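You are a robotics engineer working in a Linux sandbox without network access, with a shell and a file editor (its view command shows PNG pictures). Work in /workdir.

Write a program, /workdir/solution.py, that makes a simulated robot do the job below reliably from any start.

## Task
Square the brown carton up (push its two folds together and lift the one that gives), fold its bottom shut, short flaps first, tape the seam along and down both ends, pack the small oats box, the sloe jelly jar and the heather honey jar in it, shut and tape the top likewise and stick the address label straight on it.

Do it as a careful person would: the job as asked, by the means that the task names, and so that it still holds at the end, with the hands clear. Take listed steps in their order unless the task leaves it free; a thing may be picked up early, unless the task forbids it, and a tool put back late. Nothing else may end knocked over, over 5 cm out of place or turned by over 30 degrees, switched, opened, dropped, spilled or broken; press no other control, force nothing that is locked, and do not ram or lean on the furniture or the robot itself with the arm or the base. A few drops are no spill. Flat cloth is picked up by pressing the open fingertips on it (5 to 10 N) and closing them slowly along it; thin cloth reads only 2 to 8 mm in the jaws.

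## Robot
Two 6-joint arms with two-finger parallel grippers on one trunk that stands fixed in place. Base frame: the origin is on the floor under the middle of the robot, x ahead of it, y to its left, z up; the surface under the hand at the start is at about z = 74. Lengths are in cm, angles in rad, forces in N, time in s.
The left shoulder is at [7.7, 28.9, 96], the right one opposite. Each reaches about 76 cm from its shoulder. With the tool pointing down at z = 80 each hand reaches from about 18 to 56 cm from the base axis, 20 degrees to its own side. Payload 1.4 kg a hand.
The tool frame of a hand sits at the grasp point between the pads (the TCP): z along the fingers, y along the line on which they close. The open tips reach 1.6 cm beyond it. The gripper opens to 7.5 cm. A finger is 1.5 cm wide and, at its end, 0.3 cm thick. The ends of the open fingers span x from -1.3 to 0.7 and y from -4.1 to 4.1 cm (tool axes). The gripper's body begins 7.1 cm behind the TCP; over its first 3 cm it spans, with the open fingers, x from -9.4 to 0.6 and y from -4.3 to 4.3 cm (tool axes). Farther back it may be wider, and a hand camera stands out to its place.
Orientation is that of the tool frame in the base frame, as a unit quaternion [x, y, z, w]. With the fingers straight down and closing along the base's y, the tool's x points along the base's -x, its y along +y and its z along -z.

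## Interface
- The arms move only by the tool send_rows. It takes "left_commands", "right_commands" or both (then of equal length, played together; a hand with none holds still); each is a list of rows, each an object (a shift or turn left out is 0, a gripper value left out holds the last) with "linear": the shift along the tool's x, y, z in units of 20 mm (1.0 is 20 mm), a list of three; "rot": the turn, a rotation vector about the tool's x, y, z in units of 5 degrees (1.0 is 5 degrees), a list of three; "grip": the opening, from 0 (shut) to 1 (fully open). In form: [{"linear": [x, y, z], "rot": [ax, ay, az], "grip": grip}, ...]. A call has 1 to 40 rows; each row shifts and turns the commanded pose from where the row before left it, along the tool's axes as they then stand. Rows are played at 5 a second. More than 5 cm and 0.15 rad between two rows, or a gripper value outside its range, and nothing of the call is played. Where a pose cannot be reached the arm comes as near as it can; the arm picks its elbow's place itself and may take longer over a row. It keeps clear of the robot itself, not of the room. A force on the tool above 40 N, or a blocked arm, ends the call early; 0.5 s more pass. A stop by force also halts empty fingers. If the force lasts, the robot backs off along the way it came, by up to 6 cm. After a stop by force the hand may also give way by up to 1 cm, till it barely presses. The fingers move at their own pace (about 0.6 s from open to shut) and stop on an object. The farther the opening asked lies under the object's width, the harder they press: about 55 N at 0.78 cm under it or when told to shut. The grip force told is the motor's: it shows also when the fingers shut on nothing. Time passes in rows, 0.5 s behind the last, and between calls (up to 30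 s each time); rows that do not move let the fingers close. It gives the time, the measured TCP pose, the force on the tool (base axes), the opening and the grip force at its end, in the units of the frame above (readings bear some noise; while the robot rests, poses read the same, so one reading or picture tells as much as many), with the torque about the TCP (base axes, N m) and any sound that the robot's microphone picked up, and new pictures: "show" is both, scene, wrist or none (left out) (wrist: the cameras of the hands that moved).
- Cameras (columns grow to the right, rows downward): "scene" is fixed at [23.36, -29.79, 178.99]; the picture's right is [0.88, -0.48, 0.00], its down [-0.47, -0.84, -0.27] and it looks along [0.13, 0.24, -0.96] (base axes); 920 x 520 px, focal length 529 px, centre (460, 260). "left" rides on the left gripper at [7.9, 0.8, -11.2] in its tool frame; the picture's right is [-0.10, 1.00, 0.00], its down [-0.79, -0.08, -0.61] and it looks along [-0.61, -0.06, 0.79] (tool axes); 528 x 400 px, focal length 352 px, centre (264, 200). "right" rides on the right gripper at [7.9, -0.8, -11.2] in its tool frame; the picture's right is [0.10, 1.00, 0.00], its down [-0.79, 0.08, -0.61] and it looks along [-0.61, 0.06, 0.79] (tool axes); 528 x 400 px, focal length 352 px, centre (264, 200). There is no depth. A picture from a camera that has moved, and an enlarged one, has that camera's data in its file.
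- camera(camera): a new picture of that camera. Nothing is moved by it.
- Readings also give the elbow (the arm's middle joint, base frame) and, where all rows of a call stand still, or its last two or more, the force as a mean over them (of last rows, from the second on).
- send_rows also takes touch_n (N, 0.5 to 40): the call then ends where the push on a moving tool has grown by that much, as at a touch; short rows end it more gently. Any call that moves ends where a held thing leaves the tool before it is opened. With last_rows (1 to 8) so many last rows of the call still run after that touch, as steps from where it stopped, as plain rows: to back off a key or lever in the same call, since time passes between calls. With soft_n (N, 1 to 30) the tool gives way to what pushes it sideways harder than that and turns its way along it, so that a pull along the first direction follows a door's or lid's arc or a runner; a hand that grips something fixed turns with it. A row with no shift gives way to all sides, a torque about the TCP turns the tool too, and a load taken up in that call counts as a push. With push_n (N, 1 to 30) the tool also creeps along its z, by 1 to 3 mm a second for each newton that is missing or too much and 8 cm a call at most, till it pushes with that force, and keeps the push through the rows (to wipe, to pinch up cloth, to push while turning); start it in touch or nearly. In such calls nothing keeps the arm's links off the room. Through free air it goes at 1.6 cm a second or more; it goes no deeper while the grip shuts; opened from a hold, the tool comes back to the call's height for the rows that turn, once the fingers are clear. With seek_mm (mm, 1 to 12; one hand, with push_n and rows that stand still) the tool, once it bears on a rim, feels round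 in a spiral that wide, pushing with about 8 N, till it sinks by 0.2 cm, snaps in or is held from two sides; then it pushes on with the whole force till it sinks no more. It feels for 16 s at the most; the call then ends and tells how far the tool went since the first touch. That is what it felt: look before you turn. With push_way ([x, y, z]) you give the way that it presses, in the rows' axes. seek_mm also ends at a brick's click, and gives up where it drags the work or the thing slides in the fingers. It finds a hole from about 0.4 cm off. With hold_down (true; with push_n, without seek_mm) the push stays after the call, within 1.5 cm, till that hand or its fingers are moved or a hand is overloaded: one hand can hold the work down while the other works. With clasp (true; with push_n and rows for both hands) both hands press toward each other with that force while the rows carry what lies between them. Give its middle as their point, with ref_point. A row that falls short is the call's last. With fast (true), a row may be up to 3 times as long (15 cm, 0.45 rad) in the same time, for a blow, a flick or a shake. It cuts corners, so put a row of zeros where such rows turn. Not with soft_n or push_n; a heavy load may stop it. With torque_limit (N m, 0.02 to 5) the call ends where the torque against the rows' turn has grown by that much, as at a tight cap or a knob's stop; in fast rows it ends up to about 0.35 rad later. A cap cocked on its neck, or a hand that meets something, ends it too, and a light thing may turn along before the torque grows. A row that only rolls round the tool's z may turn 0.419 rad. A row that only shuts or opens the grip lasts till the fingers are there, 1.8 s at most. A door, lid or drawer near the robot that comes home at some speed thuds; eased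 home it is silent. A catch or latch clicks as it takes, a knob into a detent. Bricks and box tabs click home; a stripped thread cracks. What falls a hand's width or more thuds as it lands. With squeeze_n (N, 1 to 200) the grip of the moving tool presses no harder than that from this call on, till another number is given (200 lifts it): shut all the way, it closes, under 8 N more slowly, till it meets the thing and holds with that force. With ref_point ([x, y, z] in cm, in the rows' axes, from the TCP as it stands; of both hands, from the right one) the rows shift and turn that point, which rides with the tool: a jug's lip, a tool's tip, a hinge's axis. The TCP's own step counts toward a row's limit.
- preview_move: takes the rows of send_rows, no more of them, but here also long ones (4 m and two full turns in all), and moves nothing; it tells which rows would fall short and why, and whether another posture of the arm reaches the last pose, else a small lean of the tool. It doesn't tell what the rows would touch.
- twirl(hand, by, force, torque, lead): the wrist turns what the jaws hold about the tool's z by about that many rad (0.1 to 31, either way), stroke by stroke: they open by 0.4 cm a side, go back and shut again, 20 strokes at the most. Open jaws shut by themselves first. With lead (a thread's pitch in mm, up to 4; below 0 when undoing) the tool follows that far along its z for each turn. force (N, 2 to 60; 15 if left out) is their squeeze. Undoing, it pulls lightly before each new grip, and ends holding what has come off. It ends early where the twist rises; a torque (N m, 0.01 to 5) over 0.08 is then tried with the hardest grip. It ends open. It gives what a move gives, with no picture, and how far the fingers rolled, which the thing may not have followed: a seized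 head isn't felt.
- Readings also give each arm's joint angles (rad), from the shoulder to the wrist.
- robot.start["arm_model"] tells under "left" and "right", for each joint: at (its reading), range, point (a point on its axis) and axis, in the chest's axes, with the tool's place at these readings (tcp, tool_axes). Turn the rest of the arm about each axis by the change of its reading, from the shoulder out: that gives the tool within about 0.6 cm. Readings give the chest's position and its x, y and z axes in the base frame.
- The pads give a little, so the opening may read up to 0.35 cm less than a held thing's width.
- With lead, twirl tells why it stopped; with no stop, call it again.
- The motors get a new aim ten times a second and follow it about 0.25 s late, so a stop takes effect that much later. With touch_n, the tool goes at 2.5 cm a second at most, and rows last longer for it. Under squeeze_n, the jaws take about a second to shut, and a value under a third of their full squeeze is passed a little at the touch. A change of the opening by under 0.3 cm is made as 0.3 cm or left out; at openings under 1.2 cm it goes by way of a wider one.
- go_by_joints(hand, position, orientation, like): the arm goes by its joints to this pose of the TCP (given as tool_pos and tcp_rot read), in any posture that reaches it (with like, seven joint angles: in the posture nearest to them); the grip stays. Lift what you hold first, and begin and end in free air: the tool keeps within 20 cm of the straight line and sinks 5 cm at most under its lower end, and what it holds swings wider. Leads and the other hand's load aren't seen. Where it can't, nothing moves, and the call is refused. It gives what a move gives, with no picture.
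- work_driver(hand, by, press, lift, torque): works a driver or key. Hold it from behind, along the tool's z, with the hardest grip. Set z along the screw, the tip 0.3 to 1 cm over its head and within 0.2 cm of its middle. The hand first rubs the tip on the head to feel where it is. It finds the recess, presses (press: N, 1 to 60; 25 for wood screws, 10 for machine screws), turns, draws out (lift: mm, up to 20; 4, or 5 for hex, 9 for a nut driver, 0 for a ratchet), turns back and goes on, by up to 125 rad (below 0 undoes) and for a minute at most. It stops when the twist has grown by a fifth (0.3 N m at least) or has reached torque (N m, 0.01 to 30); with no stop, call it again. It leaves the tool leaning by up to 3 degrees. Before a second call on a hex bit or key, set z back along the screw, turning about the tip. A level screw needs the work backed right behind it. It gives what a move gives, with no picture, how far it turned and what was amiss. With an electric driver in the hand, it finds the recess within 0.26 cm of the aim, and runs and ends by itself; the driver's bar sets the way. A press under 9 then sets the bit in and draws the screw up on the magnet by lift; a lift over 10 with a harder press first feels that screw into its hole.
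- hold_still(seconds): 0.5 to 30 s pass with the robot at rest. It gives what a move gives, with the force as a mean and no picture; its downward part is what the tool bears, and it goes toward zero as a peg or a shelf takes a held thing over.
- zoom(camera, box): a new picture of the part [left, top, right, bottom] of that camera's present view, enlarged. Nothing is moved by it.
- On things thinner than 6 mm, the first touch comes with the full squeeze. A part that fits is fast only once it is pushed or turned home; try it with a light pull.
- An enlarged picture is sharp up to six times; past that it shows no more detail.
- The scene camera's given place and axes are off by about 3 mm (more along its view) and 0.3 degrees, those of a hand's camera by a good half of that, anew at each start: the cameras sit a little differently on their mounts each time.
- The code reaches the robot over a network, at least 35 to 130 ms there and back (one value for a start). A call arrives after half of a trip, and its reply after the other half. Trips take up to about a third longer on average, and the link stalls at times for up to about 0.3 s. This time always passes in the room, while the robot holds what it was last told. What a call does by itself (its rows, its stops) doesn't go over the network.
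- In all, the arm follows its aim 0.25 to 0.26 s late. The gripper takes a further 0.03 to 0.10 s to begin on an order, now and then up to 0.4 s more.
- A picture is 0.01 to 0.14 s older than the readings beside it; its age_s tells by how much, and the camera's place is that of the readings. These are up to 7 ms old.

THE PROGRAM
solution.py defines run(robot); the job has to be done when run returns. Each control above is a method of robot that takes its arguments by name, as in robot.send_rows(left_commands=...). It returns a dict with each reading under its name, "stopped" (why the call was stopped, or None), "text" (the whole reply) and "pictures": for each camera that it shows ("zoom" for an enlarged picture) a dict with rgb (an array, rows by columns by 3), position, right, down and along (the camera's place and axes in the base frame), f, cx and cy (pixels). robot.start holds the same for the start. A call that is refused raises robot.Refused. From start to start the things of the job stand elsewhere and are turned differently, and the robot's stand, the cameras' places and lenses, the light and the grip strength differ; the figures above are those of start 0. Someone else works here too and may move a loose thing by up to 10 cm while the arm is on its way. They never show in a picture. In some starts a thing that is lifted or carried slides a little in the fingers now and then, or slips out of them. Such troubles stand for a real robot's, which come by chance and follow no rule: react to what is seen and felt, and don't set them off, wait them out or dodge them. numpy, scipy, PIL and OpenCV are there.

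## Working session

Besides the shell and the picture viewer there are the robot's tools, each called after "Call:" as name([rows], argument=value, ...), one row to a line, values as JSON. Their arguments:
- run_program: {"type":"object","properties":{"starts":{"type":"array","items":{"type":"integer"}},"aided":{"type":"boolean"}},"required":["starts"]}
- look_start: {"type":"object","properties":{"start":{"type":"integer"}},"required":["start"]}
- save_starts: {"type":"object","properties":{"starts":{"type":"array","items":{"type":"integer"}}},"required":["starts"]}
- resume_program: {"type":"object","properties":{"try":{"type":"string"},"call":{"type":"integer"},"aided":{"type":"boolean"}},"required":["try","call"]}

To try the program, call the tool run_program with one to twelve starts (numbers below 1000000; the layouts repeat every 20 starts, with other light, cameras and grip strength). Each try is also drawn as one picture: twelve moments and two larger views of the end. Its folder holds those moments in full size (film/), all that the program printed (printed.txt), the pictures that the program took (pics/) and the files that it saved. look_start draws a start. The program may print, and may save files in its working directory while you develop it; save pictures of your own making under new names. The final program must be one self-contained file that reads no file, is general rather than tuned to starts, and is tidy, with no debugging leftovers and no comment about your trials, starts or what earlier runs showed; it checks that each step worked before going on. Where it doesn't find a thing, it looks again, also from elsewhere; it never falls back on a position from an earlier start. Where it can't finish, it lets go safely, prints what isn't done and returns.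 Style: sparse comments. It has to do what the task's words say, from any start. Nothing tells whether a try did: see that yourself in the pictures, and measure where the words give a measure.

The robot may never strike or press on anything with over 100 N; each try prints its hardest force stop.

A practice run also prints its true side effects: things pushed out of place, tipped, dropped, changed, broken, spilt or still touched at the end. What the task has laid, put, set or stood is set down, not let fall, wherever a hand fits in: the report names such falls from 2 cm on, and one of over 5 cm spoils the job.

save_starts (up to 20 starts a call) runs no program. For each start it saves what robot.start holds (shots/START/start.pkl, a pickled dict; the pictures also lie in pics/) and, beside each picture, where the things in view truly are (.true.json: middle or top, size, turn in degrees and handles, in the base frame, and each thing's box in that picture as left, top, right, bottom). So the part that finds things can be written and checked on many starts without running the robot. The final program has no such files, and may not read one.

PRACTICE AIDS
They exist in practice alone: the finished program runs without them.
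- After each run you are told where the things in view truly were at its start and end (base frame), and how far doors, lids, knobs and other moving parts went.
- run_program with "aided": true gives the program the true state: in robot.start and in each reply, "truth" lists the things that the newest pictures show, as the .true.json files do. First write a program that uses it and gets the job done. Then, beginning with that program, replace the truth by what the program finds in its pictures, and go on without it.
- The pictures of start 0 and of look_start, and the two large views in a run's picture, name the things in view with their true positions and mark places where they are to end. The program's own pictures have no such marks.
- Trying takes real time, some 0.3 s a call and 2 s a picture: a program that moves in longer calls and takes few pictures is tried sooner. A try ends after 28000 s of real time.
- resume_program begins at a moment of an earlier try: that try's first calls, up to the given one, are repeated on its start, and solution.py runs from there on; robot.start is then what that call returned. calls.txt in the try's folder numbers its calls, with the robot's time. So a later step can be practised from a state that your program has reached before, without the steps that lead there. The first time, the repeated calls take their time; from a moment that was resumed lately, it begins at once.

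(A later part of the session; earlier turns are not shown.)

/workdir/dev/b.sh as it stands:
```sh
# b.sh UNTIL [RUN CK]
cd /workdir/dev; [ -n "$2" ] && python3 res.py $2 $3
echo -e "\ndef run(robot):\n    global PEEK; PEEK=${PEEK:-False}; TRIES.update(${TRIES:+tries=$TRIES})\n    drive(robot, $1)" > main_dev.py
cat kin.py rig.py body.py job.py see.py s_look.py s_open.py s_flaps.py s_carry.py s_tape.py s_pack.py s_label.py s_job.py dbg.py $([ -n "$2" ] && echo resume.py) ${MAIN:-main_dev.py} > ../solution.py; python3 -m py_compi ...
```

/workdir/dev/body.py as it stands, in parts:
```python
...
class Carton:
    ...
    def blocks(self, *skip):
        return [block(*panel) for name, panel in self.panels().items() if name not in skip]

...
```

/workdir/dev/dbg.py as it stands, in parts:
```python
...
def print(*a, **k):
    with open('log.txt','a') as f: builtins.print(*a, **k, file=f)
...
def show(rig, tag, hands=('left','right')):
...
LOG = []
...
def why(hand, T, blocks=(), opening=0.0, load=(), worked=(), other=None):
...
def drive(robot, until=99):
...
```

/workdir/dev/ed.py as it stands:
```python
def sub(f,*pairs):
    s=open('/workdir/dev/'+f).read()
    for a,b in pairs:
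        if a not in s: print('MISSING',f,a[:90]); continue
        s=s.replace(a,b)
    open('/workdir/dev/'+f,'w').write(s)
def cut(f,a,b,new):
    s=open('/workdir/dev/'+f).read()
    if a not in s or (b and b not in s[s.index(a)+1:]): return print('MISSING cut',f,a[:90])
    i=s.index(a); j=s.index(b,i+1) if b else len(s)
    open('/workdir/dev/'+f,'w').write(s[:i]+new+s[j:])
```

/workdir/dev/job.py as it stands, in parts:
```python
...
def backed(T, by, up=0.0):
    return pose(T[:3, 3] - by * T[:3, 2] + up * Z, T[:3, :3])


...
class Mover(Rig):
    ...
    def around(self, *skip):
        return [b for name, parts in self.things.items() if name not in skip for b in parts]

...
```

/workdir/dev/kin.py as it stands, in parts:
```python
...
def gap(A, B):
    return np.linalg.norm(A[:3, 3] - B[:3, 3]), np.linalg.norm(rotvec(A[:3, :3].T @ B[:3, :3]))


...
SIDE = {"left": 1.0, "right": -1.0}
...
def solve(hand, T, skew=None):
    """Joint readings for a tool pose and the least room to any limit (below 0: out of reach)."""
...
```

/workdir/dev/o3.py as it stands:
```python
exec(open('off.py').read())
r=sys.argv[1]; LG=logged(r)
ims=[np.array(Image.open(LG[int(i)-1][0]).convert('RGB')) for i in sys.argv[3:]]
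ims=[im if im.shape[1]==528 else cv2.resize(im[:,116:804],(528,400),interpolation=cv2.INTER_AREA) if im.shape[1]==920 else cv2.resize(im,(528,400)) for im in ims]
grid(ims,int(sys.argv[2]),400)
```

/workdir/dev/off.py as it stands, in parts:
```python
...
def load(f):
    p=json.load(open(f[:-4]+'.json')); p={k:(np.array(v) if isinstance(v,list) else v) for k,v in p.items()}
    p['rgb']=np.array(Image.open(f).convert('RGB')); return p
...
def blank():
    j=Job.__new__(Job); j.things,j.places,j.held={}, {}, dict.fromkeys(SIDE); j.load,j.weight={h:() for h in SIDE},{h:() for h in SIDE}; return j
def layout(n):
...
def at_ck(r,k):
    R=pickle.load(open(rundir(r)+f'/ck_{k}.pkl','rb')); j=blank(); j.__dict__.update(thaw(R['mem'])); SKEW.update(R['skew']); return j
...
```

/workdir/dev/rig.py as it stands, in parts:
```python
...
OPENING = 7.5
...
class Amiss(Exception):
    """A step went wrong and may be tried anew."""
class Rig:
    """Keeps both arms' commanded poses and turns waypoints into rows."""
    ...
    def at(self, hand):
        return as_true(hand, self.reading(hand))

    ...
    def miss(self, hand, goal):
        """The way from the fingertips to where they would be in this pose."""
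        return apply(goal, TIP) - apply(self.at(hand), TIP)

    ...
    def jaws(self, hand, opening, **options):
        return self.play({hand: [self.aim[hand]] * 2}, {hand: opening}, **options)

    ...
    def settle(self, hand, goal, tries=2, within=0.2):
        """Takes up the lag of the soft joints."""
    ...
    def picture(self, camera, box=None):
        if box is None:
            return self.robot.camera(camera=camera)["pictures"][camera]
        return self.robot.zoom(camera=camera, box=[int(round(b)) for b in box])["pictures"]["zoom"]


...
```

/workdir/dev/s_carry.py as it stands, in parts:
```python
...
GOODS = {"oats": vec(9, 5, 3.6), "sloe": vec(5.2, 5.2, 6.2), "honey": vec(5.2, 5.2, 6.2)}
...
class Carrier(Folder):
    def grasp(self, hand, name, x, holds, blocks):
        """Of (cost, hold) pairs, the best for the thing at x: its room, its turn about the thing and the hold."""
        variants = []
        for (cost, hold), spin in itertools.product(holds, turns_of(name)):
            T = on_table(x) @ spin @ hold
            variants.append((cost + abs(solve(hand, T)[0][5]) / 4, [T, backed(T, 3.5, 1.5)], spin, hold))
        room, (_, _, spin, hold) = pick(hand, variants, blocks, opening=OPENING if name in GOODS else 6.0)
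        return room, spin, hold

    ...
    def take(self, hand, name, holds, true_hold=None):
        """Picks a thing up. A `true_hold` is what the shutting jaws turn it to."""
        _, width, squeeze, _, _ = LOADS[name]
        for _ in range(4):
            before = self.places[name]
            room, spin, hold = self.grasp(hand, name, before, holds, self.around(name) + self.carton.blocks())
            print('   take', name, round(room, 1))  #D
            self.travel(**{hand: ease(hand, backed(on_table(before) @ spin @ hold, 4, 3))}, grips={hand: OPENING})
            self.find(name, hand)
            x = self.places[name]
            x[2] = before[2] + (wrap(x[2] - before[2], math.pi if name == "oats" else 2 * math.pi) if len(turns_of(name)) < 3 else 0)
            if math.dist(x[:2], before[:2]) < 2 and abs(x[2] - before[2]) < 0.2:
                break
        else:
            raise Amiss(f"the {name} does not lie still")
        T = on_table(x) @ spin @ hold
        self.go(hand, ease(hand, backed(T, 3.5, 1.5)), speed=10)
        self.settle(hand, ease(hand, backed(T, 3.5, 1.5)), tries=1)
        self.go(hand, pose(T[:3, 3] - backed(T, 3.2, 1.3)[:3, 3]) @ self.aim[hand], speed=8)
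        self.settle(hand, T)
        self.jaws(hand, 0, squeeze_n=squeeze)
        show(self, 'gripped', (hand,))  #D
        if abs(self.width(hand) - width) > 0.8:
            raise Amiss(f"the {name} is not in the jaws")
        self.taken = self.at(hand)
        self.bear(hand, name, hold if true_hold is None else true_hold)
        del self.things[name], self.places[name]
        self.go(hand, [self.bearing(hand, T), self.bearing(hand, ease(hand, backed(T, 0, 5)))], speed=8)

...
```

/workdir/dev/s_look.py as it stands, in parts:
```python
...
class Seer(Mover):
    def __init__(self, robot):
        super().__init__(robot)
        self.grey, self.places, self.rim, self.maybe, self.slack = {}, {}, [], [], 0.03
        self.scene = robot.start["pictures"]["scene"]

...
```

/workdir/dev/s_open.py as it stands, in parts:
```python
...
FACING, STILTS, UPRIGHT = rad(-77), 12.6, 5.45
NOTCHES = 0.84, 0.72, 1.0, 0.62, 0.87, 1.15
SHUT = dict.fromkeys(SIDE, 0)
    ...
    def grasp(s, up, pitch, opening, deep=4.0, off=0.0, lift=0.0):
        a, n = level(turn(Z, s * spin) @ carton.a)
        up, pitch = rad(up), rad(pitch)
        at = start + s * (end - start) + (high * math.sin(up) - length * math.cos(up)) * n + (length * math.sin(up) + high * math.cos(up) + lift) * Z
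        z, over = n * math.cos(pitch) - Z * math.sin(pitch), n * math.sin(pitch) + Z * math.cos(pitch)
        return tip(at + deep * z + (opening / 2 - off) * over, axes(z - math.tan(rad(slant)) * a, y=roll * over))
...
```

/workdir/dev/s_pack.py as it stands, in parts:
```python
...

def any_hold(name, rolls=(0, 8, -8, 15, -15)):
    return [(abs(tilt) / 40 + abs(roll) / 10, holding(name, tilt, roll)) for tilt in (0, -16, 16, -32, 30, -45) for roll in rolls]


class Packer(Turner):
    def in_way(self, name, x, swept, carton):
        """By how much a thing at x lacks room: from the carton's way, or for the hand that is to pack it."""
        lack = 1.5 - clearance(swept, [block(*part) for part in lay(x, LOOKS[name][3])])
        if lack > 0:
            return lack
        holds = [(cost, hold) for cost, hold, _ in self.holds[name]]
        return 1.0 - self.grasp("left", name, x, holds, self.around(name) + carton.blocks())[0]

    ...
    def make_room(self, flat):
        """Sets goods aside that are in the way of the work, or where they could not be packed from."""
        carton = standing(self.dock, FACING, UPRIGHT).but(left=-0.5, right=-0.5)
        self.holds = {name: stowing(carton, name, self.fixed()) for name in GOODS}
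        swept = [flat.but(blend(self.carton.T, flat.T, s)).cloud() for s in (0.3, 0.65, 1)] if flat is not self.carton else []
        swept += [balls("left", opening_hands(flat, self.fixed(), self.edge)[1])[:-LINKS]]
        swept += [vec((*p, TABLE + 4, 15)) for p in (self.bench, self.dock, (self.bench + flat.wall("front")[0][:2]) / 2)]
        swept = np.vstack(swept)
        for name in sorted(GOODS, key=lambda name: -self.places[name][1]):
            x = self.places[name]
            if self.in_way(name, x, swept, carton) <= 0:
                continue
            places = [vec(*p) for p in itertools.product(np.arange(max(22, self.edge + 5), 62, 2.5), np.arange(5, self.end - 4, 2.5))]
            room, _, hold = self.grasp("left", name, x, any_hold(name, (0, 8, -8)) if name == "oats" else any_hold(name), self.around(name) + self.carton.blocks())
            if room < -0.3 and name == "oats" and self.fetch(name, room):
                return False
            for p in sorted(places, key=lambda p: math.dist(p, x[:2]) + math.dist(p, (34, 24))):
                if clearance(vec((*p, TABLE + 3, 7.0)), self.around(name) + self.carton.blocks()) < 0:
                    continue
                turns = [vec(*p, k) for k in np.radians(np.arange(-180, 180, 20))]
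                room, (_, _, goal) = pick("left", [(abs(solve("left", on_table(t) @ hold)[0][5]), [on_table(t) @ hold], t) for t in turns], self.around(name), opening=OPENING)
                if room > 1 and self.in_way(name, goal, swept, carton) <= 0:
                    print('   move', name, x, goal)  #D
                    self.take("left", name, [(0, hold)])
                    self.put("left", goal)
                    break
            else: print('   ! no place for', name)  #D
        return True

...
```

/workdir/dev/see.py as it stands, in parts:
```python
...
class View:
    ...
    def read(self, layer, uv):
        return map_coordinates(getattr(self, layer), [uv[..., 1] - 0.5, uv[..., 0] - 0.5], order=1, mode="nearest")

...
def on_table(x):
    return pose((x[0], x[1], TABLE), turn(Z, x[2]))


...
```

```bash
cd /workdir/dev && cat dbg.py | cut -c1-220; cat > t10.py <<'E'
exec(open('off.py').read())
j=at_ck('135_start84',1)
x=j.places['oats']
room,spin,hold=j.grasp('left','oats',x,any_hold('oats',(0,8,-8)),j.around('oats')+j.carton.blocks())
T=on_table(x)@spin@hold
print(room,T.round(2),solve('left',T), why('left',T,j.around('oats'),OPENING))
print(j.places)
E
python3 t10.py
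```

```text
import pickle, os, builtins, traceback, time as _time
np.set_printoptions(precision=2, suppress=True, linewidth=200, legacy='1.25')
QUIET = False
def print(*a, **k):
    with open('log.txt','a') as f: builtins.print(*a, **k, file=f)
say = builtins.print
def show(rig, tag, hands=('left','right')):
    if QUIET: return
    s = f"[{rig.last['time']:.1f}] {tag}"
    for h in hands:
        T, C = rig.at(h), rig.aim[h]
        s += f" | {h[0]} {np.round(T[:3,3],1)} e{np.round(T[:3,3]-C[:3,3],1)} r{deg(gap(T,C)[1]):.1f} F{np.round(rig.force(h)).astype(int)} w{rig.width(h):.2f}"
    if rig.last['stopped']: s += ' STOP ' + rig.last['stopped'][:110]
    return print('  ',s)
    t = rig.last['text']
    for line in t.split('\n'):
        if not (line.startswith(('time','left_','right_','chest','left joints','right joints','stopped'))): s += ' // ' + line[:200]
    print(s)
LOG = []
def _pic(self, camera, box=None):
    r = self.robot.camera(camera=camera) if box is None else self.robot.zoom(camera=camera, box=[int(round(b)) for b in box])
    self._truth = r.get('truth') or []
    LOG.append({'cam':camera,'truth':self._truth,'left':self.at('left'),'right':self.at('right'),'aim':dict(self.aim),'last':{k:v for k,v in self.last.items() if k!='pictures'}})
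    LOG[-1]['skew']=dict(SKEW); LOG[-1]['carton']=freeze(self.carton)
    return r['pictures'][camera if box is None else 'zoom']
Rig.picture = _pic
RESUME = None; TRIES = {}
class Counting:
    def __init__(s, robot, n=0):
        s.r, s.n, s.start, s.Refused = robot, n, robot.start, robot.Refused
    def __getattr__(s, name):
        f = getattr(s.r, name)
        def g(**k):
            out = f(**k); s.n += 1
            return out
        return g
def gun_true(g, guess):
    def res(x):
        R=Rotation.from_rotvec(x).as_matrix()@guess[:3,:3]
        h=np.array(g['handles'][0]); c=np.array(g['centre'])
        half=np.abs(R[2])@vec(30.7,12.5,5.8)/2
        return np.r_[(R@vec(9.4,1.65,0)-(c-h))/0.1, wrap(math.atan2(R[1,0],R[0,0])-rad(g['yaw']))*57/0.4*math.hypot(R[0,0],R[1,0]), (deg(math.acos(np.clip(R[2,2],-1,1)))-g['tilt'])/0.4, (2*half-(g['foot_top_z'][1]-g['foo
    s=least_squares(res,np.zeros(3)+1e-3)
    return pose(g['handles'][0],Rotation.from_rotvec(s.x).as_matrix()@guess[:3,:3])
def carton_true(rig):
    """frame (a: left to right, b: front to back, c) and wall angle from the truth of the newest picture"""
    T = {t['name'][13:]:t for t in rig._truth if t['name'].startswith('brown carton')}
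    th = [t['now'] if k != 'back wall' else 180-t['now'] for k,t in T.items() if k.endswith('wall')]
    def parts(x):
        a, b, c = Rotation.from_rotvec(x[3:6]).as_matrix().T; c = -c
        s = a*math.cos(x[6]) + b*math.sin(x[6]); m = a*math.sin(x[6]) - b*math.cos(x[6])
        W = {'front':(-7.5*s,-b,5.08),'back':(7.5*s,b,5.08),'left':(-11*a,-m,4.62),'right':(11*a,m,4.62)}
        out = []
        for k,t in T.items():
            w = k.split()
            if k == '': out.append(x[:3]+W['front'][0]+0.175*W['front'][1]-t['centre'])
            elif k.endswith('wall'): out.append(x[:3]+W[w[0]][0]+0.175*W[w[0]][1]-t['centre'])
            elif k.endswith('flap'):
                up = c if w[1]=='top' else -c; o,nrm,h = W[w[0]]; f = rad(t['now'])
                out.append(x[:3]+o+h*up+3.8*(up*math.cos(f)-nrm*math.sin(f))+0.175*(nrm*math.cos(f)+up*math.sin(f))-t['centre'])
        return np.r_[np.concatenate(out), [10*(x[6]-rad(v)) for v in th]]
    best = min((least_squares(parts, np.r_[40,-20,82,r,1.3]) for r in Rotation.random(6,random_state=1).as_rotvec()), key=lambda s:s.cost)
    a, b, c = Rotation.from_rotvec(best.x[3:6]).as_matrix().T
    flaps = {k.split()[0][0].replace('b','k')+k.split()[1][0].upper():t['now'] for k,t in T.items() if k.endswith('flap')}
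    if 0: print(f"   o{np.round(best.x[:3],1)} yaw{deg(math.atan2(a[1],a[0])):.0f} {np.round(-c,2) if abs(c[2])<0.999 else ''} th{deg(best.x[6]):.1f}", ' '.join(f'{k}={v:.0f}' for k,v in sorted(flaps.items(), key=lambda 
    return best.x[:3], a, b, -c, best.x[6], flaps
def freeze(x):
    if isinstance(x, Carton): return ('CARTON', x.T, x.angle, x.flaps, x.lower)
    if isinstance(x, list) and x and isinstance(x[0], Carton): return [freeze(v) for v in x]
    if isinstance(x, dict): return {k:freeze(v) for k,v in x.items() if k!='rgb'}
    return x
def thaw(x):
    if isinstance(x, tuple) and len(x)==5 and isinstance(x[0],str) and x[0]=='CARTON': return Carton(*x[1:])
    if isinstance(x, list) and x and isinstance(x[0], tuple) and isinstance(x[0][0], str): return [thaw(v) for v in x]
    if isinstance(x, dict): return {k:thaw(v) for k,v in x.items()}
    return x
def why(hand, T, blocks=(), opening=0.0, load=(), worked=(), other=None):
    q, room = solve(hand, T); joints = chain(hand, q)[1]; cloud = balls(hand, T, opening, load, joints)
    upper = np.column_stack([np.linspace(joints[0], joints[1], 8), [4.1] * 8])
    d = {'j%d'%np.argmin(np.minimum(q-LOW,HIGH-q)) if room>=np.minimum(q-LOW,HIGH-q).min()-1e-9 else 'reach':30*room, 'stand':clearance(cloud[:-7],[STAND,MAST]), 'self':apart(cloud[:-12],cloud[-7:]), 'worked':1+clearance
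         'table':1.0 + (cloud[TIPS:, 2] - cloud[TIPS:, 3]).min() - TABLE}
    for i,b in enumerate(blocks): d['b(%d,%d)'%tuple(inv(b[0])[:2,3])] = clearance(cloud,[b])
    k = min(d,key=d.get); return f'{k}:{d[k]:.1f}'


def true_carton(truth, guess):
    class R: _truth = truth
    o,a,b,c,th,fl = carton_true(R)
    cands=[]
    for end,other,u in (('B','T',-c),('T','B',c)):
        for sa in (1,-1):
            bb=np.cross(u,sa*a); sb=np.sign(bb@b)
            names=dict(zip('lr',('left','right')[::sa])); names.update(zip('fk',('front','back')[::int(sb)]))
            cands.append(Carton(pose(o,np.column_stack([sa*a,bb,u])), th if sa*sb>0 else math.pi-th, {n:rad(fl.get(names_k+end,np.nan)) for n in HINGE for names_k in [[k for k,v in names.items() if v==n][0]]}, {n:rad(fl.
    return min(cands,key=lambda k:gap(k.T,guess.T)[1])
def newest(n=3):
    return list({t['name']:t for l in LOG[-n:] if l['last']['time']==LOG[-1]['last']['time'] for t in l['truth']}.values())
def _report(self, c, shares, doubt):
    s=f"   look#{len(LOG)} {''.join((v.hand or 's')[0] for v in self.views)} {np.round(shares,2)} d{doubt:.2f}"
    T=newest()
    if c and sum(t['name'].startswith('brown carton') for t in T)>3:
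        t=true_carton(T,c); F=lambda k:' '.join(f'{deg(v):.0f}' for v in k.flaps.values())
        s+=f" o{t.o.round(1)} yaw{deg(azimuth(t.a)):.0f} th{deg(t.angle):.0f} err{(c.o-t.o)[:2].round(1)} {deg(gap(c.T,t.T)[1]):.0f} th{deg(c.angle-t.angle):.0f} flaps {F(t)} / {F(c)}"
        if max(abs(np.nan_to_num(v)-c.lower[k])*(v==v) for k,v in t.lower.items())>0.15: s+=' lower '+' '.join(f'{k[0]}{deg(v):.0f}' for k,v in t.lower.items())
    print(s)
NAMES={'label':'address label','sloe':'sloe jelly jar','honey':'heather honey jar','oats':'small oats box','gun':'red tape gun'}
def _thing(self, name, x, k):
    for t in newest():
        if t['name']==NAMES[name]:
            p=(t.get('handles') or [t['centre']])[0]
            print(f"   found {name} k{k} {spot.last:.2f} true{np.round(p,1)} yaw{t['yaw']} tilt{t['tilt']} err{(x[:2]-p[:2]).round(1)} {deg(wrap(x[2]-rad(t['yaw']+90*(name=='label')),math.pi))*(name not in('sloe','honey'
def _gun(self, roller):
    s=f"   roller {roller.round(1)}"
    if PEEK:
        self.picture('scene'); T=newest(1); g=[t for t in T if t['name']=='red tape gun']
        if g and sum(t['name'].startswith('brown carton') for t in T)>3:
            c=true_carton(T,self.carton); G=gun_true(g[0],self.at('right')@inv(self.held['right'][1]))
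            s+=f" true {apply(inv(c.T)@G,ROLLER-2.9*Z).round(1)} carton {(inv(self.carton.T)@c.T)[:2,3].round(1)}"
    print(s)
def _peek(self):
    self.views_of(self.carton.o+8*Z,40,[]); self.picture('left'); self.picture('right'); t=true_carton(newest(),self.carton); B=inv(t.T)
    print(f"   peek#{len(LOG)} o{t.o.round(1)} yaw{deg(azimuth(t.a)):.0f} u{t.u[:2].round(2)} th{deg(t.angle):.1f}",' '.join(f'{deg(v):.0f}' for v in t.flaps.values()),*[f"{h[0]}{apply(B@self.at(h),TIP).round(1)}" for h 
Job.peek=_peek
PEEK=False
Job.report, Job.report_thing, Job.report_gun = _report, _thing, _gun
def ck(job, k):
    mem={n:v for n,v in job.__dict__.items() if n not in ('robot','_truth','views')}
    pickle.dump({'n':job.robot.n,'k':k,'skew':dict(SKEW),'mem':freeze(mem)}, open(f'ck_{k}.pkl','wb'))
def drive(robot, until=99):
    job = Job(Counting(robot, RESUME['n'] if RESUME else 0)) if not RESUME else Job.__new__(Job)
    if RESUME:
        job.__dict__.update(thaw(RESUME['mem'])); job.robot=Counting(robot, RESUME['n']); SKEW.update(RESUME['skew']); job.__dict__.setdefault('maybe',[]); job.scene['rgb']=np.zeros((520,920,3),np.uint8)
    steps, t0 = job.steps(), _time.time()
    try:
        for k in range(RESUME['k'] if RESUME else 0, min(until,len(steps))):
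            ck(job,k); print(f'-- ck {k} call {job.robot.n} real {_time.time()-t0:.0f}')
            job.attempt(*steps[k][1:], **TRIES)
        k+=1; ck(job,k); say('reached', k)
    except Failed as e: say('FAILED', k, steps[k][0], e); print('FAILED',e)
    except Exception: say('CRASH', k, traceback.format_exc()[-700:])
    pickle.dump(LOG, open('log.pkl','wb'))
    return job
-0.21035843246499164 [[-0.35  0.91 -0.2  22.93]
 [ 0.79  0.41  0.46 12.16]
 [ 0.5   0.   -0.87 76.76]
 [ 0.    0.    0.    1.  ]] (array([ 0.95,  0.87,  1.7 ,  1.07,  1.7 , -0.23]), 0.4610870973557537) stand:-0.2
{'leaflet': array([ 58.46, -25.9 ,   0.24]), 'label': array([48.67,  9.44, -0.27]), 'gun': array([ 34.  , -67.74,   0.54]), 'oats': array([22.82, 12.4 ,  1.99]), 'sloe': array([34.54,  1.65, -0.  ]), 'honey': array([21.05, -5.57,  0.  ])}
```

View /workdir/runs/135_start84/pics/046_left.png

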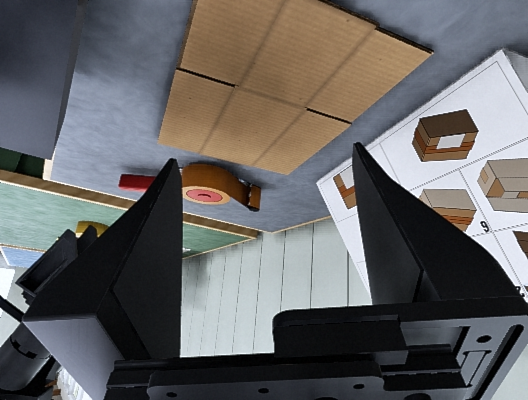

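```bash
cd /workdir/dev && cat > m_t1.py <<'E'

def run(robot):
    TRIES.update(tries=1)
    old = Rig.play
    def play(self, paths, grips=None, **o):
        try: return old(self, paths, grips, **o)
        finally:
            show(self, 'play%s %s' % (grips, max(map(len, paths.values()))), ('left',))
            if self.last['stopped']:
                print(self.last['text'][:900]); self.picture('scene', (200,130,520,340)); self.picture('left'); self.picture('right'); print(len(LOG))
    Rig.play = play
    drive(robot, 2)
E
MAIN=m_t1.py ./b.sh 2 135_start84 1
```

```text
135_start84 call 23
built
```

Call:
resume_program(try="135_start84", call=23, aided=true)

```text
start 84: the program ran to its end; ended at 51 s after 17 calls; force stops 1, the hardest at 51 N; side effects: none; picture: runs/136_start84/film.png
truly, at the start (base frame, cm): brown carton middle [38.0, -22.9, 74.2], turned -79.0 degrees; small oats box middle [22.5, 12.3, 75.8], turned -65.0 degrees; brown carton inside top [33.6, -23.7, 81.8], turned -79.0 degrees; sloe jelly jar middle [34.3, 1.7, 77.1], turned 156.0 degrees; heather honey jar middle [20.8, -5.6, 77.1], turned -68.0 degrees; address label middle [48.3, 9.3, 81.5], turned -104.0 degrees; brown carton left bottom flap middle [29.0, -21.0, 74.8], turned to 0.0 degrees (shut 90.0, open 0.0); brown carton front bottom flap middle [29.3, -24.5, 74.2], turned to 0.0 degrees (shut 90.0, open 0.0); brown carton left wall middle [37.3, -19.4, 74.8], turned to 2.0 degrees (shut 90.0, open 0.0); brown carton back bottom flap middle [32.1, -39.3, 75.1], turned to 0.0 degrees (shut 90.0, open 0.0); brown carton left top flap middle [45.7, -17.8, 74.8], turned to 0.0 degrees (shut 90.0, open 0.0); brown carton back wall middle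 [40.8, -37.6, 75.1], turned to 178.0 degrees (shut 90.0, open 0.0); brown carton front top flap middle [46.7, -21.2, 74.2], turned to 0.0 degrees (shut 90.0, open 0.0); brown carton back top flap middle [49.5, -35.9, 75.1], turned to 0.0 degrees (shut 90.0, open 0.0); label feeder middle [50.8, 8.7, 77.7], turned -104.0 degrees; carton leaflet middle [67.5, -23.6, 87.3], turned -76.0 degrees
truly, at the end (base frame, cm): brown carton middle [38.0, -22.9, 74.2], turned -79.0 degrees; small oats box middle [22.5, 12.3, 75.8], turned -65.0 degrees; brown carton inside top [33.6, -23.7, 81.8], turned -79.0 degrees; sloe jelly jar middle [34.3, 1.7, 77.1], turned 156.0 degrees; heather honey jar middle [20.8, -5.6, 77.1], turned -68.0 degrees; address label middle [48.3, 9.3, 81.5], turned -104.0 degrees; brown carton back bottom flap middle [32.1, -39.3, 75.1], turned to 0.0 degrees (shut 90.0, open 0.0); brown carton right bottom flap middle [33.1, -42.6, 74.4], turned to -0.0 degrees (shut 90.0, open 0.0); brown carton back wall middle [40.8, -37.6, 75.1], turned to 178.0 degrees (shut 90.0, open 0.0); brown carton left bottom flap middle [29.0, -21.0, 74.8], turned to 0.0 degrees (shut 90.0, open 0.0); brown carton left wall middle [37.3, -19.4, 74.8], turned to 2.0 degrees (shut 90.0, open 0.0); brown carton front bottom flap middle [29.3, -24.5, 74.2], turned to 0.0 degrees (shut 90.0, open 0.0); red tape gun middle [41.0, -61.4, 76.9], turned 31.0 degrees; brown carton left top flap middle [45.7, -17.8, 74.8], turned to 0.0 degrees (shut 90.0, open 0.0); label feeder middle [50.8, 8.7, 77.7], turned -104.0 degrees; brown carton back top flap middle [49.5, -35.9, 75.1], turned to 0.0 degrees (shut 90.0, open 0.0)
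truly, parts that move: brown carton left bottom flap turns from 90 (shut) to 0 (open) degrees: 0 at the start, 0 to 0 on the way, 0 at the end; brown carton front bottom flap turns from 90 (shut) to 0 (open) degrees: 0 at the start, 0 to 0 on the way, 0 at the end; brown carton left wall turns from 90 (shut) to 0 (open) degrees: 2 at the start, 2 to 2 on the way, 2 at the end; brown carton back bottom flap turns from 90 (shut) to 0 (open) degrees: 0 at the start, 0 to 0 on the way, 0 at the end; brown carton left top flap turns from 90 (shut) to 0 (open) degrees: 0 at the start, 0 to 0 on the way, 0 at the end; brown carton back wall turns from 90 (shut) to 0 (open) degrees: 178 at the start, 178 to 178 on the way, 178 at the end; brown carton front top flap turns from 90 (shut) to 0 (open) degrees: 0 at the start, 0 to 0 on the way, 0 at the end; brown carton back top flap turns from 90 (shut) to 0 (open) degrees: 0 at the start, 0 to 0 on the way, 0 at the end
FAILED 1 make room stopped in row 1 (left hand): the force on the tool passed its limit at 51 N (the readings are from after the stop); the commanded pose is now the measured one
```

```bash
cd /workdir/dev && cut -c1-260 ../runs/136_start84/log.txt | head -40; python3 o3.py 136 3 $(python3 -c "
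import pickle;n=len(pickle.load(open('/workdir/runs/136_start84/log.pkl','rb')));print(*range(6,9))")
```

```text
-- ck 1 call 23 real 0
== prepare () t34
   look#3 slr [0.88] d0.08 o[ 39.4 -30.2  74.6] yaw-79 th2 err[ 0.5 -0. ] 1 th-1 flaps 0 0 0 nan / -0 0 -0 0
   sites [ 38. -13.] [35. -9.] 14.0 35.5
   place 0.4 [ 38. -15.] -72 False
   move oats [22.82 12.4   1.99] [32.   20.    0.35]
   take oats -0.2
   [38.6] play{'left': 7.5} 9 | l [23.9  9.8 83.5] e[ 0.2 -0.5  0.3] r1.5 F[0 1 1] w7.49
   found oats k0 0.61 true[22.5 12.3 75.8] yaw-65.0 tilt0 err[0.2 0.5] -1
   [39.9] play{'left': None} 2 | l [23.5 10.6 81.8] e[-0.  -0.3  0.5] r0.8 F[-1  0  0] w7.49
   [40.7] play{'left': None} 1 | l [23.6 11.1 81.1] e[ 0.  -0.3  0.3] r0.7 F[0 0 1] w7.49
   [41.9] play{'left': None} 3 | l [23.6 11.5 80. ] e[ 0.7 -1.3  3.2] r2.9 F[-5 -3 18] w7.42
   [42.9] play{'left': None} 2 | l [23.4 11.8 79.5] e[ 1.3 -2.1  6. ] r5.1 F[-9 -3 33] w7.42
   ! stop 43.7 stopped in row 1 (left hand): the force on the tool passed its limit at 51 N (the readings are from after the  []
   [43.7] play{'left': None} 1 | l [23.3 12.2 80.4] e[0. 0. 0.] r0.0 F[ 1 -1  1] w7.49 STOP stopped in row 1 (left hand): the force on the tool passed its limit at 51 N (the readings are from after the 
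time: 43.7
left_tool_pos: [23.59, 11.56, 80.45]
left_tcp_rot: [0.552, 0.789, 0.176, -0.205]
left_contact_force: [0.6, -0.8, 1.0]
left_ft_torque: [0.07, -0.03, 0.0]
left_width: 7.49
left_grip_force: 0.0
left_joint angles: [0.963, 0.796, 0.0, 1.684, 1.18, 1.754, -0.208]
left_elbow: [17.91, 12.89, 114.51]
right_tool_pos: [27.95, -43.12, 94.09]
right_tcp_rot: [0.662, 0.604, 0.423, -0.134]
right_contact_force: [0.0, -0.5, 0.0]
right_ft_torque: [-0.01, 0.03, 0.01]
right_width: 7.49
right_grip_force: 0.2
right_joint angles: [-1.052, 0.468, 0.0, 1.859, 1.4, 0.815, 0.37]
right_elbow: [12.9, -42.11, 119.61]
left joints allow a turn about the tool's z of: [0.524, -2.269]
chest position: [-0.02, 0.02, 96.0]
chest axes: [[1.0, 0.0, 0.0], [0.0, 1.0, 0.0], [0.0, 0.0, 1.0]]
stops so far: 1, the hardest at 51 N
stopped in row 1 (left hand): the force on the tool passed its limit at 51 N (the readings are
8
   AMISS stopped in row 1 (left hand): the force on the tool passed its limit at 51 N (the readings are from 
   [45.0] play{'left': 7.5, 'right': 7.5} 2 | l [23.4 11.9 80.2] e[ 0.1 -0.3 -0.2] r0.9 F[0 0 2] w7.49
```

View /workdir/pics/z.jpg

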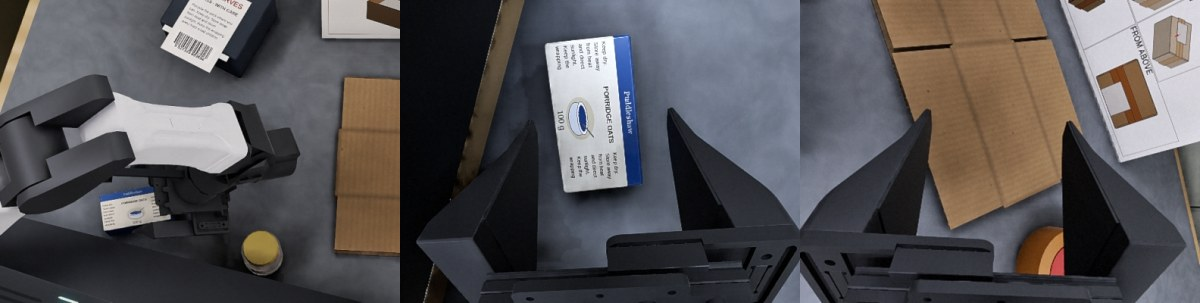

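```bash
cd /workdir/dev && cat > p1.py <<'E'
from ed import *
sub('s_pack.py',
('''        for name in sorted(GOODS, key=lambda name: -self.places[name][1]):
            x = self.places[name]
            if self.in_way(name, x, swept, carton) <= 0:
                continue
''','''        waiting = list(GOODS)
        while waiting:
            grasps = {name: self.grasp("left", name, self.places[name], any_hold(name), self.around(name) + self.carton.blocks()) for name in waiting}
            name = max(waiting, key=lambda name: min(1.0, grasps[name][0]) + self.places[name][1] / 100)
            waiting.remove(name)
            x, (room, _, hold) = self.places[name], grasps[name]
            if self.in_way(name, x, swept, carton) <= 0:
                continue
'''),
('''            room, _, hold = self.grasp("left", name, x, any_hold(name, (0, 8, -8)) if name == "oats" else any_hold(name), self.around(name) + self.carton.blocks())
''',''),
('''def any_hold(name, rolls=(0, 8, -8, 15, -15)):
''','''def any_hold(name, rolls=None):
    rolls = rolls or ((0, 8, -8) if name == "oats" else (0, 8, -8, 15, -15))
'''))
sub('s_carry.py',
('''            variants.append((cost + abs(solve(hand, T)[0][5]) / 4, [T, backed(T, 3.5, 1.5)], spin, hold))
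''','''            tried = sum(gap(T, F)[0] < 2.5 and gap(T, F)[1] < 0.2 for F in self.missed)
            variants.append((cost + abs(solve(hand, T)[0][5]) / 4 + tried, [T, backed(T, 3.5, 1.5)], spin, hold))
'''),
('''        self.settle(hand, T)
        self.jaws(hand, 0, squeeze_n=squeeze)
''','''        self.missed.append(T)
        if self.miss(hand, T)[2] < -2:
            raise Amiss(f"the hand does not get down to the {name}")
        self.settle(hand, T)
        self.jaws(hand, 0, squeeze_n=squeeze)
'''),
('''        self.taken = self.at(hand)
''','''        self.taken, self.missed = self.at(hand), []
'''))
sub('s_look.py',('self.grey, self.places, self.rim, self.maybe, self.slack = {}, {}, [], [], 0.03','self.grey, self.places, self.rim, self.maybe, self.missed, self.slack = {}, {}, [], [], [], 0.03'))
sub('dbg.py',("job.__dict__.setdefault('maybe',[]);","job.__dict__.setdefault('missed',[]);"))
sub('off.py',("j.things,j.places,j.held={}, {}, dict.fromkeys(SIDE);","j.things,j.places,j.held,j.missed={}, {}, dict.fromkeys(SIDE),[];"))
E
python3 p1.py; ./b.sh 20; cat t2.py; for s in 82 86 87 90 92 80 81; do echo == $s; grep -A7 "table |" ../runs/135_start$s/log.txt | cut -c1-200 | head -5; done
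```

```text
built
import glob,re,math,os
for d in sorted(glob.glob('/workdir/runs/1[0-3]*')+glob.glob('/workdir/runs/09*')):
    try: L=open(d+'/log.txt').read().split('\n')
    except: continue
    for i,l in enumerate(L):
        if '] table' in l:
            f=lambda s:[float(x) for x in re.findall(r'-?\d+\.?\d*',s)]
            w=re.findall(r'w(\d\.\d+)',l)
            try:
                t=[f(x) for x in L[i+1:i+4]]
                if 'open' not in L[i+3]: print(os.path.basename(d),w,L[i+2][:60],L[i+3][:60]); continue
                th=next(re.search(r' th(-?\d+) err',x).group(1) for x in L[i:] if 'look#' in x and ' err' in x)
                rise=t[2][3]-t[1][3]
                print(os.path.basename(d),w,'span',t[0][0],t[1][0],'z',t[1][3],t[1][6],'xy',round(t[1][1]),round(t[1][2]),'short',t[2][0],'rise',round(rise,1),'r',round(math.hypot(15-t[2][0],rise),1),'th',th)
            except Exception as e: print(d,e)
== 82
   [140.2] table | l [29.1 -3.7 75.3] e[ 0.2 -0.7  1. ] r1.5 F[-1  2  5] w0.00 | r [ 26.1 -47.5  76.1] e[0.1 0.2 1.3] r1.0 F[1 0 7] w1.16
   touch 40.0 [ 26.41 -44.64  74.67] [29.06 -4.69 73.82]
   touch 37.5 [ 25.27 -42.13  75.07] [29.1  -4.65 73.84]
   open 10.2 [ 25.18 -34.38  84.24] [30.28 -7.15 74.46]
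== 86
   [76.8] table | l [32.   9.3 75.3] e[ 0.3 -0.2  0.6] r0.9 F[0 0 3] w0.00 | r [ 32.2 -34.4  75.8] e[ 0.4 -0.   0.7] r1.0 F[ 0 -1  7] w1.84
   touch 40.5 [ 32.37 -32.21  74.31] [32.12  8.29 73.81]
   touch 38.3 [ 31.59 -30.16  74.65] [32.28  8.14 73.81]
   open 8.6 [ 30.98 -23.32  83.16] [32.68  6.41 74.11]
== 87
   [97.6] table | l [32.6 -6.4 75.2] e[ 0.1 -0.4  1.1] r1.2 F[0 1 3] w0.00 | r [ 21.2 -48.6  76.1] e[ 0.2 -0.   1. ] r0.6 F[0 0 8] w1.77
   touch 40.6 [ 22.12 -46.74  74.62] [32.34 -7.44 73.72]
   touch 38.7 [ 21.96 -44.62  74.77] [32.37 -7.39 73.72]
   open 8.3 [ 23.44 -36.83  84.2 ] [32.35 -7.86 73.8 ]
== 90
   [112.6] table | l [ 32.2 -10.6  75. ] e[ 0.1 -0.5  1. ] r1.1 F[ 2 -2  4] w0.00 | r [ 22.  -53.3  76.2] e[0.2 0.1 1.5] r0.9 F[-1  1  7] w1.20
   touch 40.4 [ 23.   -51.15  74.83] [ 32.   -11.72  73.48]
   touch 37.5 [ 22.56 -48.    75.2 ] [ 32.03 -11.77  73.49]
   open 3.1 [ 23.52 -45.21  81.13] [ 32.01 -11.9   73.51]
   open 20.1 [ 27.84 -29.35  86.9 ] [ 32.36 -12.61  73.88]
== 92
   [155.8] table | l [35.5 -1.7 75.1] e[ 0.3 -0.7  1.1] r1.6 F[-1  2  5] w0.00 | r [ 50.5 -42.7  75.7] e[0.5 0.1 1.6] r1.4 F[-6  3  4] w1.78
   touch 40.7 [ 50.2  -40.66  74.32] [35.85 -2.45 73.63]
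   touch 40.5 [ 50.27 -40.27  74.31] [35.93 -2.37 73.63]
   open 3.6 [ 55.58 -36.29  78.62] [37.6  -3.9  73.88]
== 80
   [81.4] table | l [42.  -2.9 75.1] e[ 0.1 -0.6  1.1] r1.2 F[1 0 4] w0.00 | r [ 33.2 -45.6  75.9] e[0.2 0.  1.1] r1.2 F[-2  0  5] w1.18
   touch 39.8 [ 34.21 -43.16  74.5 ] [41.81 -4.12 73.64]
   touch 37.8 [ 33.73 -41.05  74.69] [41.77 -4.11 73.63]
   open 3.1 [ 34.86 -38.25  82.45] [41.69 -4.23 73.67]
   open 18.5 [ 38.27 -22.63  87.18] [42.1  -3.72 73.7 ]
== 81
   [114.6] table | l [32.2 -5.7 75.5] e[ 0.4 -0.9  1.3] r2.2 F[ 0 -1  4] w0.48 | r [ 40.9 -48.9  76.2] e[0.3 0.1 1.6] r0.9 F[ 0 -1  5] w1.84
   touch 41.4 [ 40.64 -47.26  74.65] [32.15 -6.41 73.89]
   touch 39.0 [ 38.99 -45.26  74.83] [32.27 -6.34 74.01]
   open 4.0 [ 36.7  -42.    82.85] [32.27 -6.56 74.06]
   open 15.1 [ 34.4  -30.66  89.02] [32.23 -6.12 74.07]
```

```bash
cd /workdir/dev && python3 t2.py | tail -62 | cut -c1-150; cat kin.py | sed -n 1,200p | grep -n "TIP\|def " 
```

```text
092_start27 ['0.38', '0.99'] span 39.4 37.5 z 75.1 74.1 xy 29 -42 short 2.9 rise 7.8 r 14.4 th 68
110_start40 ['0.00', '1.29'] span 38.8 37.5 z 74.39 73.67 xy 34 -42 short 2.8 rise 7.9 r 14.5 th 67
110_start41 ['0.00', '1.88'] span 39.7 37.3 z 74.64 74.3 xy 43 -46 short 9.9 rise 7.7 r 9.3 th 2
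110_start41 ['0.00', '2.28'] span 39.4 37.6 z 74.68 73.89 xy 43 -46 short 2.9 rise 7.9 r 14.4 th 62
110_start44 ['0.00', '1.89'] span 40.6 37.7 z 74.39 74.49 xy 39 -45 short 9.9 rise 8.7 r 10.1 th 2
110_start55 ['0.05', '1.89'] span 40.3 38.1 z 74.8 73.67 xy 43 -43 short 2.6 rise 7.6 r 14.5 th 63
/workdir/runs/116_start42 
/workdir/runs/116_start43 
/workdir/runs/116_start44 
116_start45 ['0.00', '1.35']    touch 42.2 [ 28.64 -58.32  74.45] [ 28.06 -15.61  75.16]    ! stop 108.2 out of reach ["left hand out of reach, appro
116_start45 ['0.00', '1.61']    touch 42.7 [ 29.37 -58.02  74.39] [ 28.   -14.9   73.99]    touch 39.1 [ 27.74 -54.64  74.61] [ 28.   -14.89  74.  ]
/workdir/runs/116_start45 
/workdir/runs/116_start46 
/workdir/runs/116_start48 
/workdir/runs/116_start49 
117_start42 ['0.00', '1.90'] span 39.8 38.0 z 74.66 73.88 xy 38 -35 short 2.8 rise 7.7 r 14.4 th 67
117_start43 ['0.00', '1.89'] span 40.9 38.6 z 74.48 73.92 xy 44 -35 short 2.1 rise 7.0 r 14.7 th 55
117_start45 ['0.00', '1.29']    touch 40.9 [ 27.39 -57.36  74.56] [ 28.01 -15.91  75.49]    ! stop 125.0 out of reach ["left hand out of reach, appro
117_start45 ['0.00', '1.54']    ! stop 179.7 out of reach ["left hand out of reach, appro    touch 38.3 [ 25.83 -54.58  74.8 ] [ 28.24 -15.71  73.98]
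117_start46 ['0.00', '1.89'] span 40.2 38.5 z 74.75 74.06 xy 33 -32 short 1.7 rise 6.8 r 15.0 th 68
117_start50 ['0.00', '1.85'] span 39.2 37.2 z 74.95 74.07 xy 23 -51 short 1.4 rise 6.6 r 15.1 th 69
117_start54 ['0.00', '1.95'] span 40.3 38.6 z 74.39 73.87 xy 48 -39 short 1.4 rise 6.9 r 15.3 th 58
117_start59 ['0.38', '1.93'] span 40.2 38.1 z 74.44 73.33 xy 42 -43 short 1.6 rise 7.1 r 15.1 th 56
125_start60 ['0.00', '1.36'] span 40.1 38.1 z 74.53 74.18 xy 33 -41 short 2.7 rise 7.6 r 14.4 th 73
125_start61 ['0.45', '1.93'] span 40.9 38.4 z 75.02 73.96 xy 40 -47 short 2.8 rise 7.6 r 14.4 th 34
125_start64 ['0.00', '1.29'] span 40.7 38.1 z 74.37 74.01 xy 26 -47 short 7.3 rise 9.0 r 11.8 th 2
125_start64 ['0.00', '1.59'] span 40.8 38.3 z 74.45 74.05 xy 24 -46 short 6.3 rise 9.0 r 12.5 th 2
125_start64 ['0.00', '0.99']    ! stop 198.6 stopped in row 2 (right hand): the force on     AMISS stopped in row 2 (right hand): the force on the too
125_start65 ['0.00', '1.90'] span 41.0 37.8 z 74.56 74.21 xy 28 -50 short 1.4 rise 7.1 r 15.3 th 76
125_start67 ['0.38', '1.28'] span 40.3 37.8 z 75.35 74.17 xy 23 -43 short 2.6 rise 6.4 r 14.0 th 69
125_start68 ['0.00', '1.92'] span 40.4 38.6 z 74.46 73.48 xy 42 -42 short 2.8 rise 7.8 r 14.5 th 63
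125_start69 ['0.00', '1.87'] span 41.5 38.7 z 74.43 73.7 xy 42 -41 short 2.0 rise 7.4 r 14.9 th 64
125_start71 ['0.44', '1.95'] span 40.2 38.0 z 74.4 73.83 xy 50 -23 short 1.6 rise 6.6 r 15.0 th 35
125_start73 ['0.00', '1.33'] span 40.2 38.0 z 74.61 74.14 xy 40 -40 short 2.5 rise 7.5 r 14.6 th 70
125_start75 ['0.00', '1.28'] span 40.8 38.6 z 74.44 73.92 xy 41 -37 short 1.8 rise 6.9 r 14.9 th 61
125_start76 ['0.00', '1.90'] span 40.2 38.1 z 74.19 73.93 xy 45 -40 short 2.4 rise 7.3 r 14.6 th 59
132_start61 ['0.42', '1.93'] span 41.1 38.5 z 75.07 73.97 xy 39 -47 short 2.9 rise 7.7 r 14.3 th 34
132_start64 ['0.00', '1.30'] span 41.3 38.2 z 74.51 73.96 xy 25 -47 short 6.2 rise 8.8 r 12.5 th 2
132_start64 ['0.00', '0.99'] span 41.5 38.4 z 74.52 73.97 xy 24 -45 short 1.7 rise 5.9 r 14.5 th 2
132_start64 ['0.00', '1.59'] span 40.7 38.4 z 74.5 73.97 xy 26 -44 short 6.3 rise 8.8 r 12.4 th 2
132_start64 ['0.00', '0.80'] span 41.4 38.7 z 74.36 73.99 xy 25 -43 short 2.0 rise 6.3 r 14.5 th 68
132_start67 ['0.38', '1.28'] span 39.3 37.5 z 75.18 74.15 xy 24 -42 short 6.1 rise 8.9 r 12.6 th 2
132_start67 ['0.38', '0.98'] span 39.3 37.4 z 75.22 74.19 xy 29 -43 short 1.9 rise 6.1 r 14.5 th 67
132_start71 ['0.36', '1.92'] span 40.0 37.7 z 74.41 73.82 xy 51 -22 short 1.4 rise 6.7 r 15.2 th 61
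132_start72 ['0.00', '1.92'] span 41.3 38.5 z 74.38 73.75 xy 46 -37 short 2.2 rise 7.3 r 14.7 th 55
133_start64 ['0.00', '1.30']    touch 38.1 [ 25.83 -46.95  74.51] [33.68 -9.47 73.98] (0, 11)
134_start64 ['0.00', '1.30']    touch 38.5 [ 26.04 -47.26  74.6 ] [33.79 -9.37 73.97] (0, 11)
/workdir/runs/135_start80 
/workdir/runs/135_start81 
/workdir/runs/135_start82 
/workdir/runs/135_start86 
/workdir/runs/135_start87 
/workdir/runs/135_start89 
/workdir/runs/135_start90 
/workdir/runs/135_start91 
/workdir/runs/135_start92 
/workdir/runs/135_start94 
/workdir/runs/135_start96 
14:def vec(*a):
18:def unit(v):
23:def wrap(a, period=2 * math.pi):
27:def turn(axis, angle):
31:def rotvec(R):
35:def pose(p=(0, 0, 0), R=np.eye(3)):
41:def inv(T):
45:def apply(T, p):
49:def axes(z, x=None, y=None):
56:def blend(A, B, s):
61:def gap(A, B):
70:TIP = vec(-0.2, 0, 1.6)
76:def chain(hand, q, skew=None):
94:def solve(hand, T, skew=None):
115:def as_read(hand, T):
119:def as_true(hand, T):
123:def ease(hand, T, at=TIP, spare=0.06):
131:    def miss(q):
```

```bash
cd /workdir/dev && cat > p1.py <<'E'
from ed import *
sub('s_open.py',('NOTCHES = 0.84, 0.72, 1.0, 0.62, 0.87, 1.15','NOTCHES = 0.74, 0.86, 0.62, 0.98, 0.7, 0.55, 0.8, 1.1'))
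sub('s_job.py',('tries=6','tries=8'))
E
python3 p1.py; ./b.sh 20; cat s.sh l.sh
```

```text
built
# s.sh RUN : troubles in all tries of a run
for d in /workdir/runs/$1*; do echo "## $(basename $d) $(grep -c . $d/log.txt) lines, last: $(grep '^-- ck' $d/log.txt | tail -1)"; awk '/^-- ck/{k=$3; n=0} /^==/{n++; if(n>1) print k": retry " $2 " " $NF} /AMISS|FAILED|! |wide search|thud/{print k":" $0}' $d/log.txt | tr -s ' ' | sed 's/the arm would meet the robot.s body/BODY/' | cut -c1-${W:-125} | head -${N:-8}; done
# l.sh RUN [FROM_PATTERN] : the run's log
d=$(ls -d /workdir/runs/$1* | head -1); [ -z "$1" ] && d=$(ls -d /workdir/runs/* | tail -1)
sed -n "/${2:-.}/,\$p" $d/log.txt | sed -e 's/  */ /g' -e 's/hand out of reach, approached as far as the arm can//' -e 's/(1 is at the shoulder)//' | cut -c1-${W:-170} | head -${N:-90}
```

Call:
run_program(starts=[84], aided=true)

```text
start 84: the program ran to its end; ended at 478 s after 336 calls; force stops 0; side effects: none; picture: runs/137_start84/film.png
truly, at the start (base frame, cm): brown carton middle [38.0, -22.9, 74.2], turned -79.0 degrees; small oats box middle [22.5, 12.3, 75.8], turned -65.0 degrees; brown carton inside top [33.6, -23.7, 81.8], turned -79.0 degrees; sloe jelly jar middle [34.3, 1.7, 77.1], turned 156.0 degrees; heather honey jar middle [20.8, -5.6, 77.1], turned -68.0 degrees; address label middle [48.3, 9.3, 81.5], turned -104.0 degrees; brown carton left bottom flap middle [29.0, -21.0, 74.8], turned to 0.0 degrees (shut 90.0, open 0.0); brown carton front bottom flap middle [29.3, -24.5, 74.2], turned to 0.0 degrees (shut 90.0, open 0.0); brown carton left wall middle [37.3, -19.4, 74.8], turned to 2.0 degrees (shut 90.0, open 0.0); brown carton back bottom flap middle [32.1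, -39.3, 75.1], turned to 0.0 degrees (shut 90.0, open 0.0); brown carton left top flap middle [45.7, -17.8, 74.8], turned to 0.0 degrees (shut 90.0, open 0.0); brown carton back wall middle [40.8, -37.6, 75.1], turned to 178.0 degrees (shut 90.0, open 0.0); brown carton front top flap middle [46.7, -21.2, 74.2], turned to 0.0 degrees (shut 90.0, open 0.0); brown carton back top flap middle [49.5, -35.9, 75.1], turned to 0.0 degrees (shut 90.0, open 0.0); label feeder middle [50.8, 8.7, 77.7], turned -104.0 degrees; carton leaflet middle [67.5, -23.6, 87.3], turned -76.0 degrees
truly, at the end (base frame, cm): brown carton middle [37.4, -20.9, 86.6], turned -47.0 degrees; small oats box middle [42.2, 22.7, 75.8], turned 20.0 degrees; brown carton inside top [43.1, -15.7, 91.1], turned -47.0 degrees; sloe jelly jar middle [34.1, 12.3, 77.1], turned -179.0 degrees; heather honey jar middle [32.1, 22.2, 77.1], turned -69.0 degrees; address label middle [48.3, 9.3, 81.5], turned -104.0 degrees; brown carton front bottom flap middle [37.1, -21.2, 95.5], turned to -6.9 degrees (shut 90.0, open 0.0); brown carton left bottom flap middle [36.4, -8.7, 95.1], turned to -1.2 degrees (shut 90.0, open 0.0); brown carton right bottom flap middle [50.7, -23.7, 94.7], turned to 27.9 degrees (shut 90.0, open 0.0); brown carton right wall middle [51.6, -25.2, 86.6], turned to 77.7 degrees (shut 90.0, open 0.0); brown carton left wall middle [36.5, -8.7, 86.6], turned to 77.7 degrees (shut 90.0, open 0.0); brown carton back bottom flap middle [51.0, -12.7, 95.5], turned to -6.6 degrees (shut 90.0, open 0.0); brown carton front top flap middle [37.5, -20.9, 77.8], turned to 1.1 degrees (shut 90.0, open 0.0); brown carton right top flap middle [51.6, -25.2, 78.2], turned to 0.1 degrees (shut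 90.0, open 0.0); brown carton back wall middle [50.6, -13.0, 86.6], turned to 102.3 degrees (shut 90.0, open 0.0); brown carton left top flap middle [36.5, -8.7, 78.2], turned to -0.5 degrees (shut 90.0, open 0.0)
truly, parts that move: brown carton left bottom flap turns from 90 (shut) to 0 (open) degrees: 0 at the start, -9.1 to 21.6 on the way, -1.2 at the end; brown carton front bottom flap turns from 90 (shut) to 0 (open) degrees: 0 at the start, -23 to 0.5 on the way, -6.9 at the end; brown carton left wall turns from 90 (shut) to 0 (open) degrees: 2 at the start, 2 to 135 on the way, 77.7 at the end; brown carton back bottom flap turns from 90 (shut) to 0 (open) degrees: 0 at the start, -20.6 to 9.4 on the way, -6.6 at the end; brown carton left top flap turns from 90 (shut) to 0 (open) degrees: 0 at the start, -0.7 to 2.1 on the way, -0.5 at the end; brown carton back wall turns from 90 (shut) to 0 (open) degrees: 178 at the start, 45 to 178 on the way, 102.3 at the end; brown carton front top flap turns from 90 (shut) to 0 (open) degrees: 0 at the start, -1.5 to 1.6 on the way, 1.1 at the end; brown carton back top flap turns from 90 (shut) to 0 (open) degrees: 0 at the start, 0 to 2.9 on the way, 1.2 at the end
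FAILED 5 fold the bottom's short flaps it did not work
```

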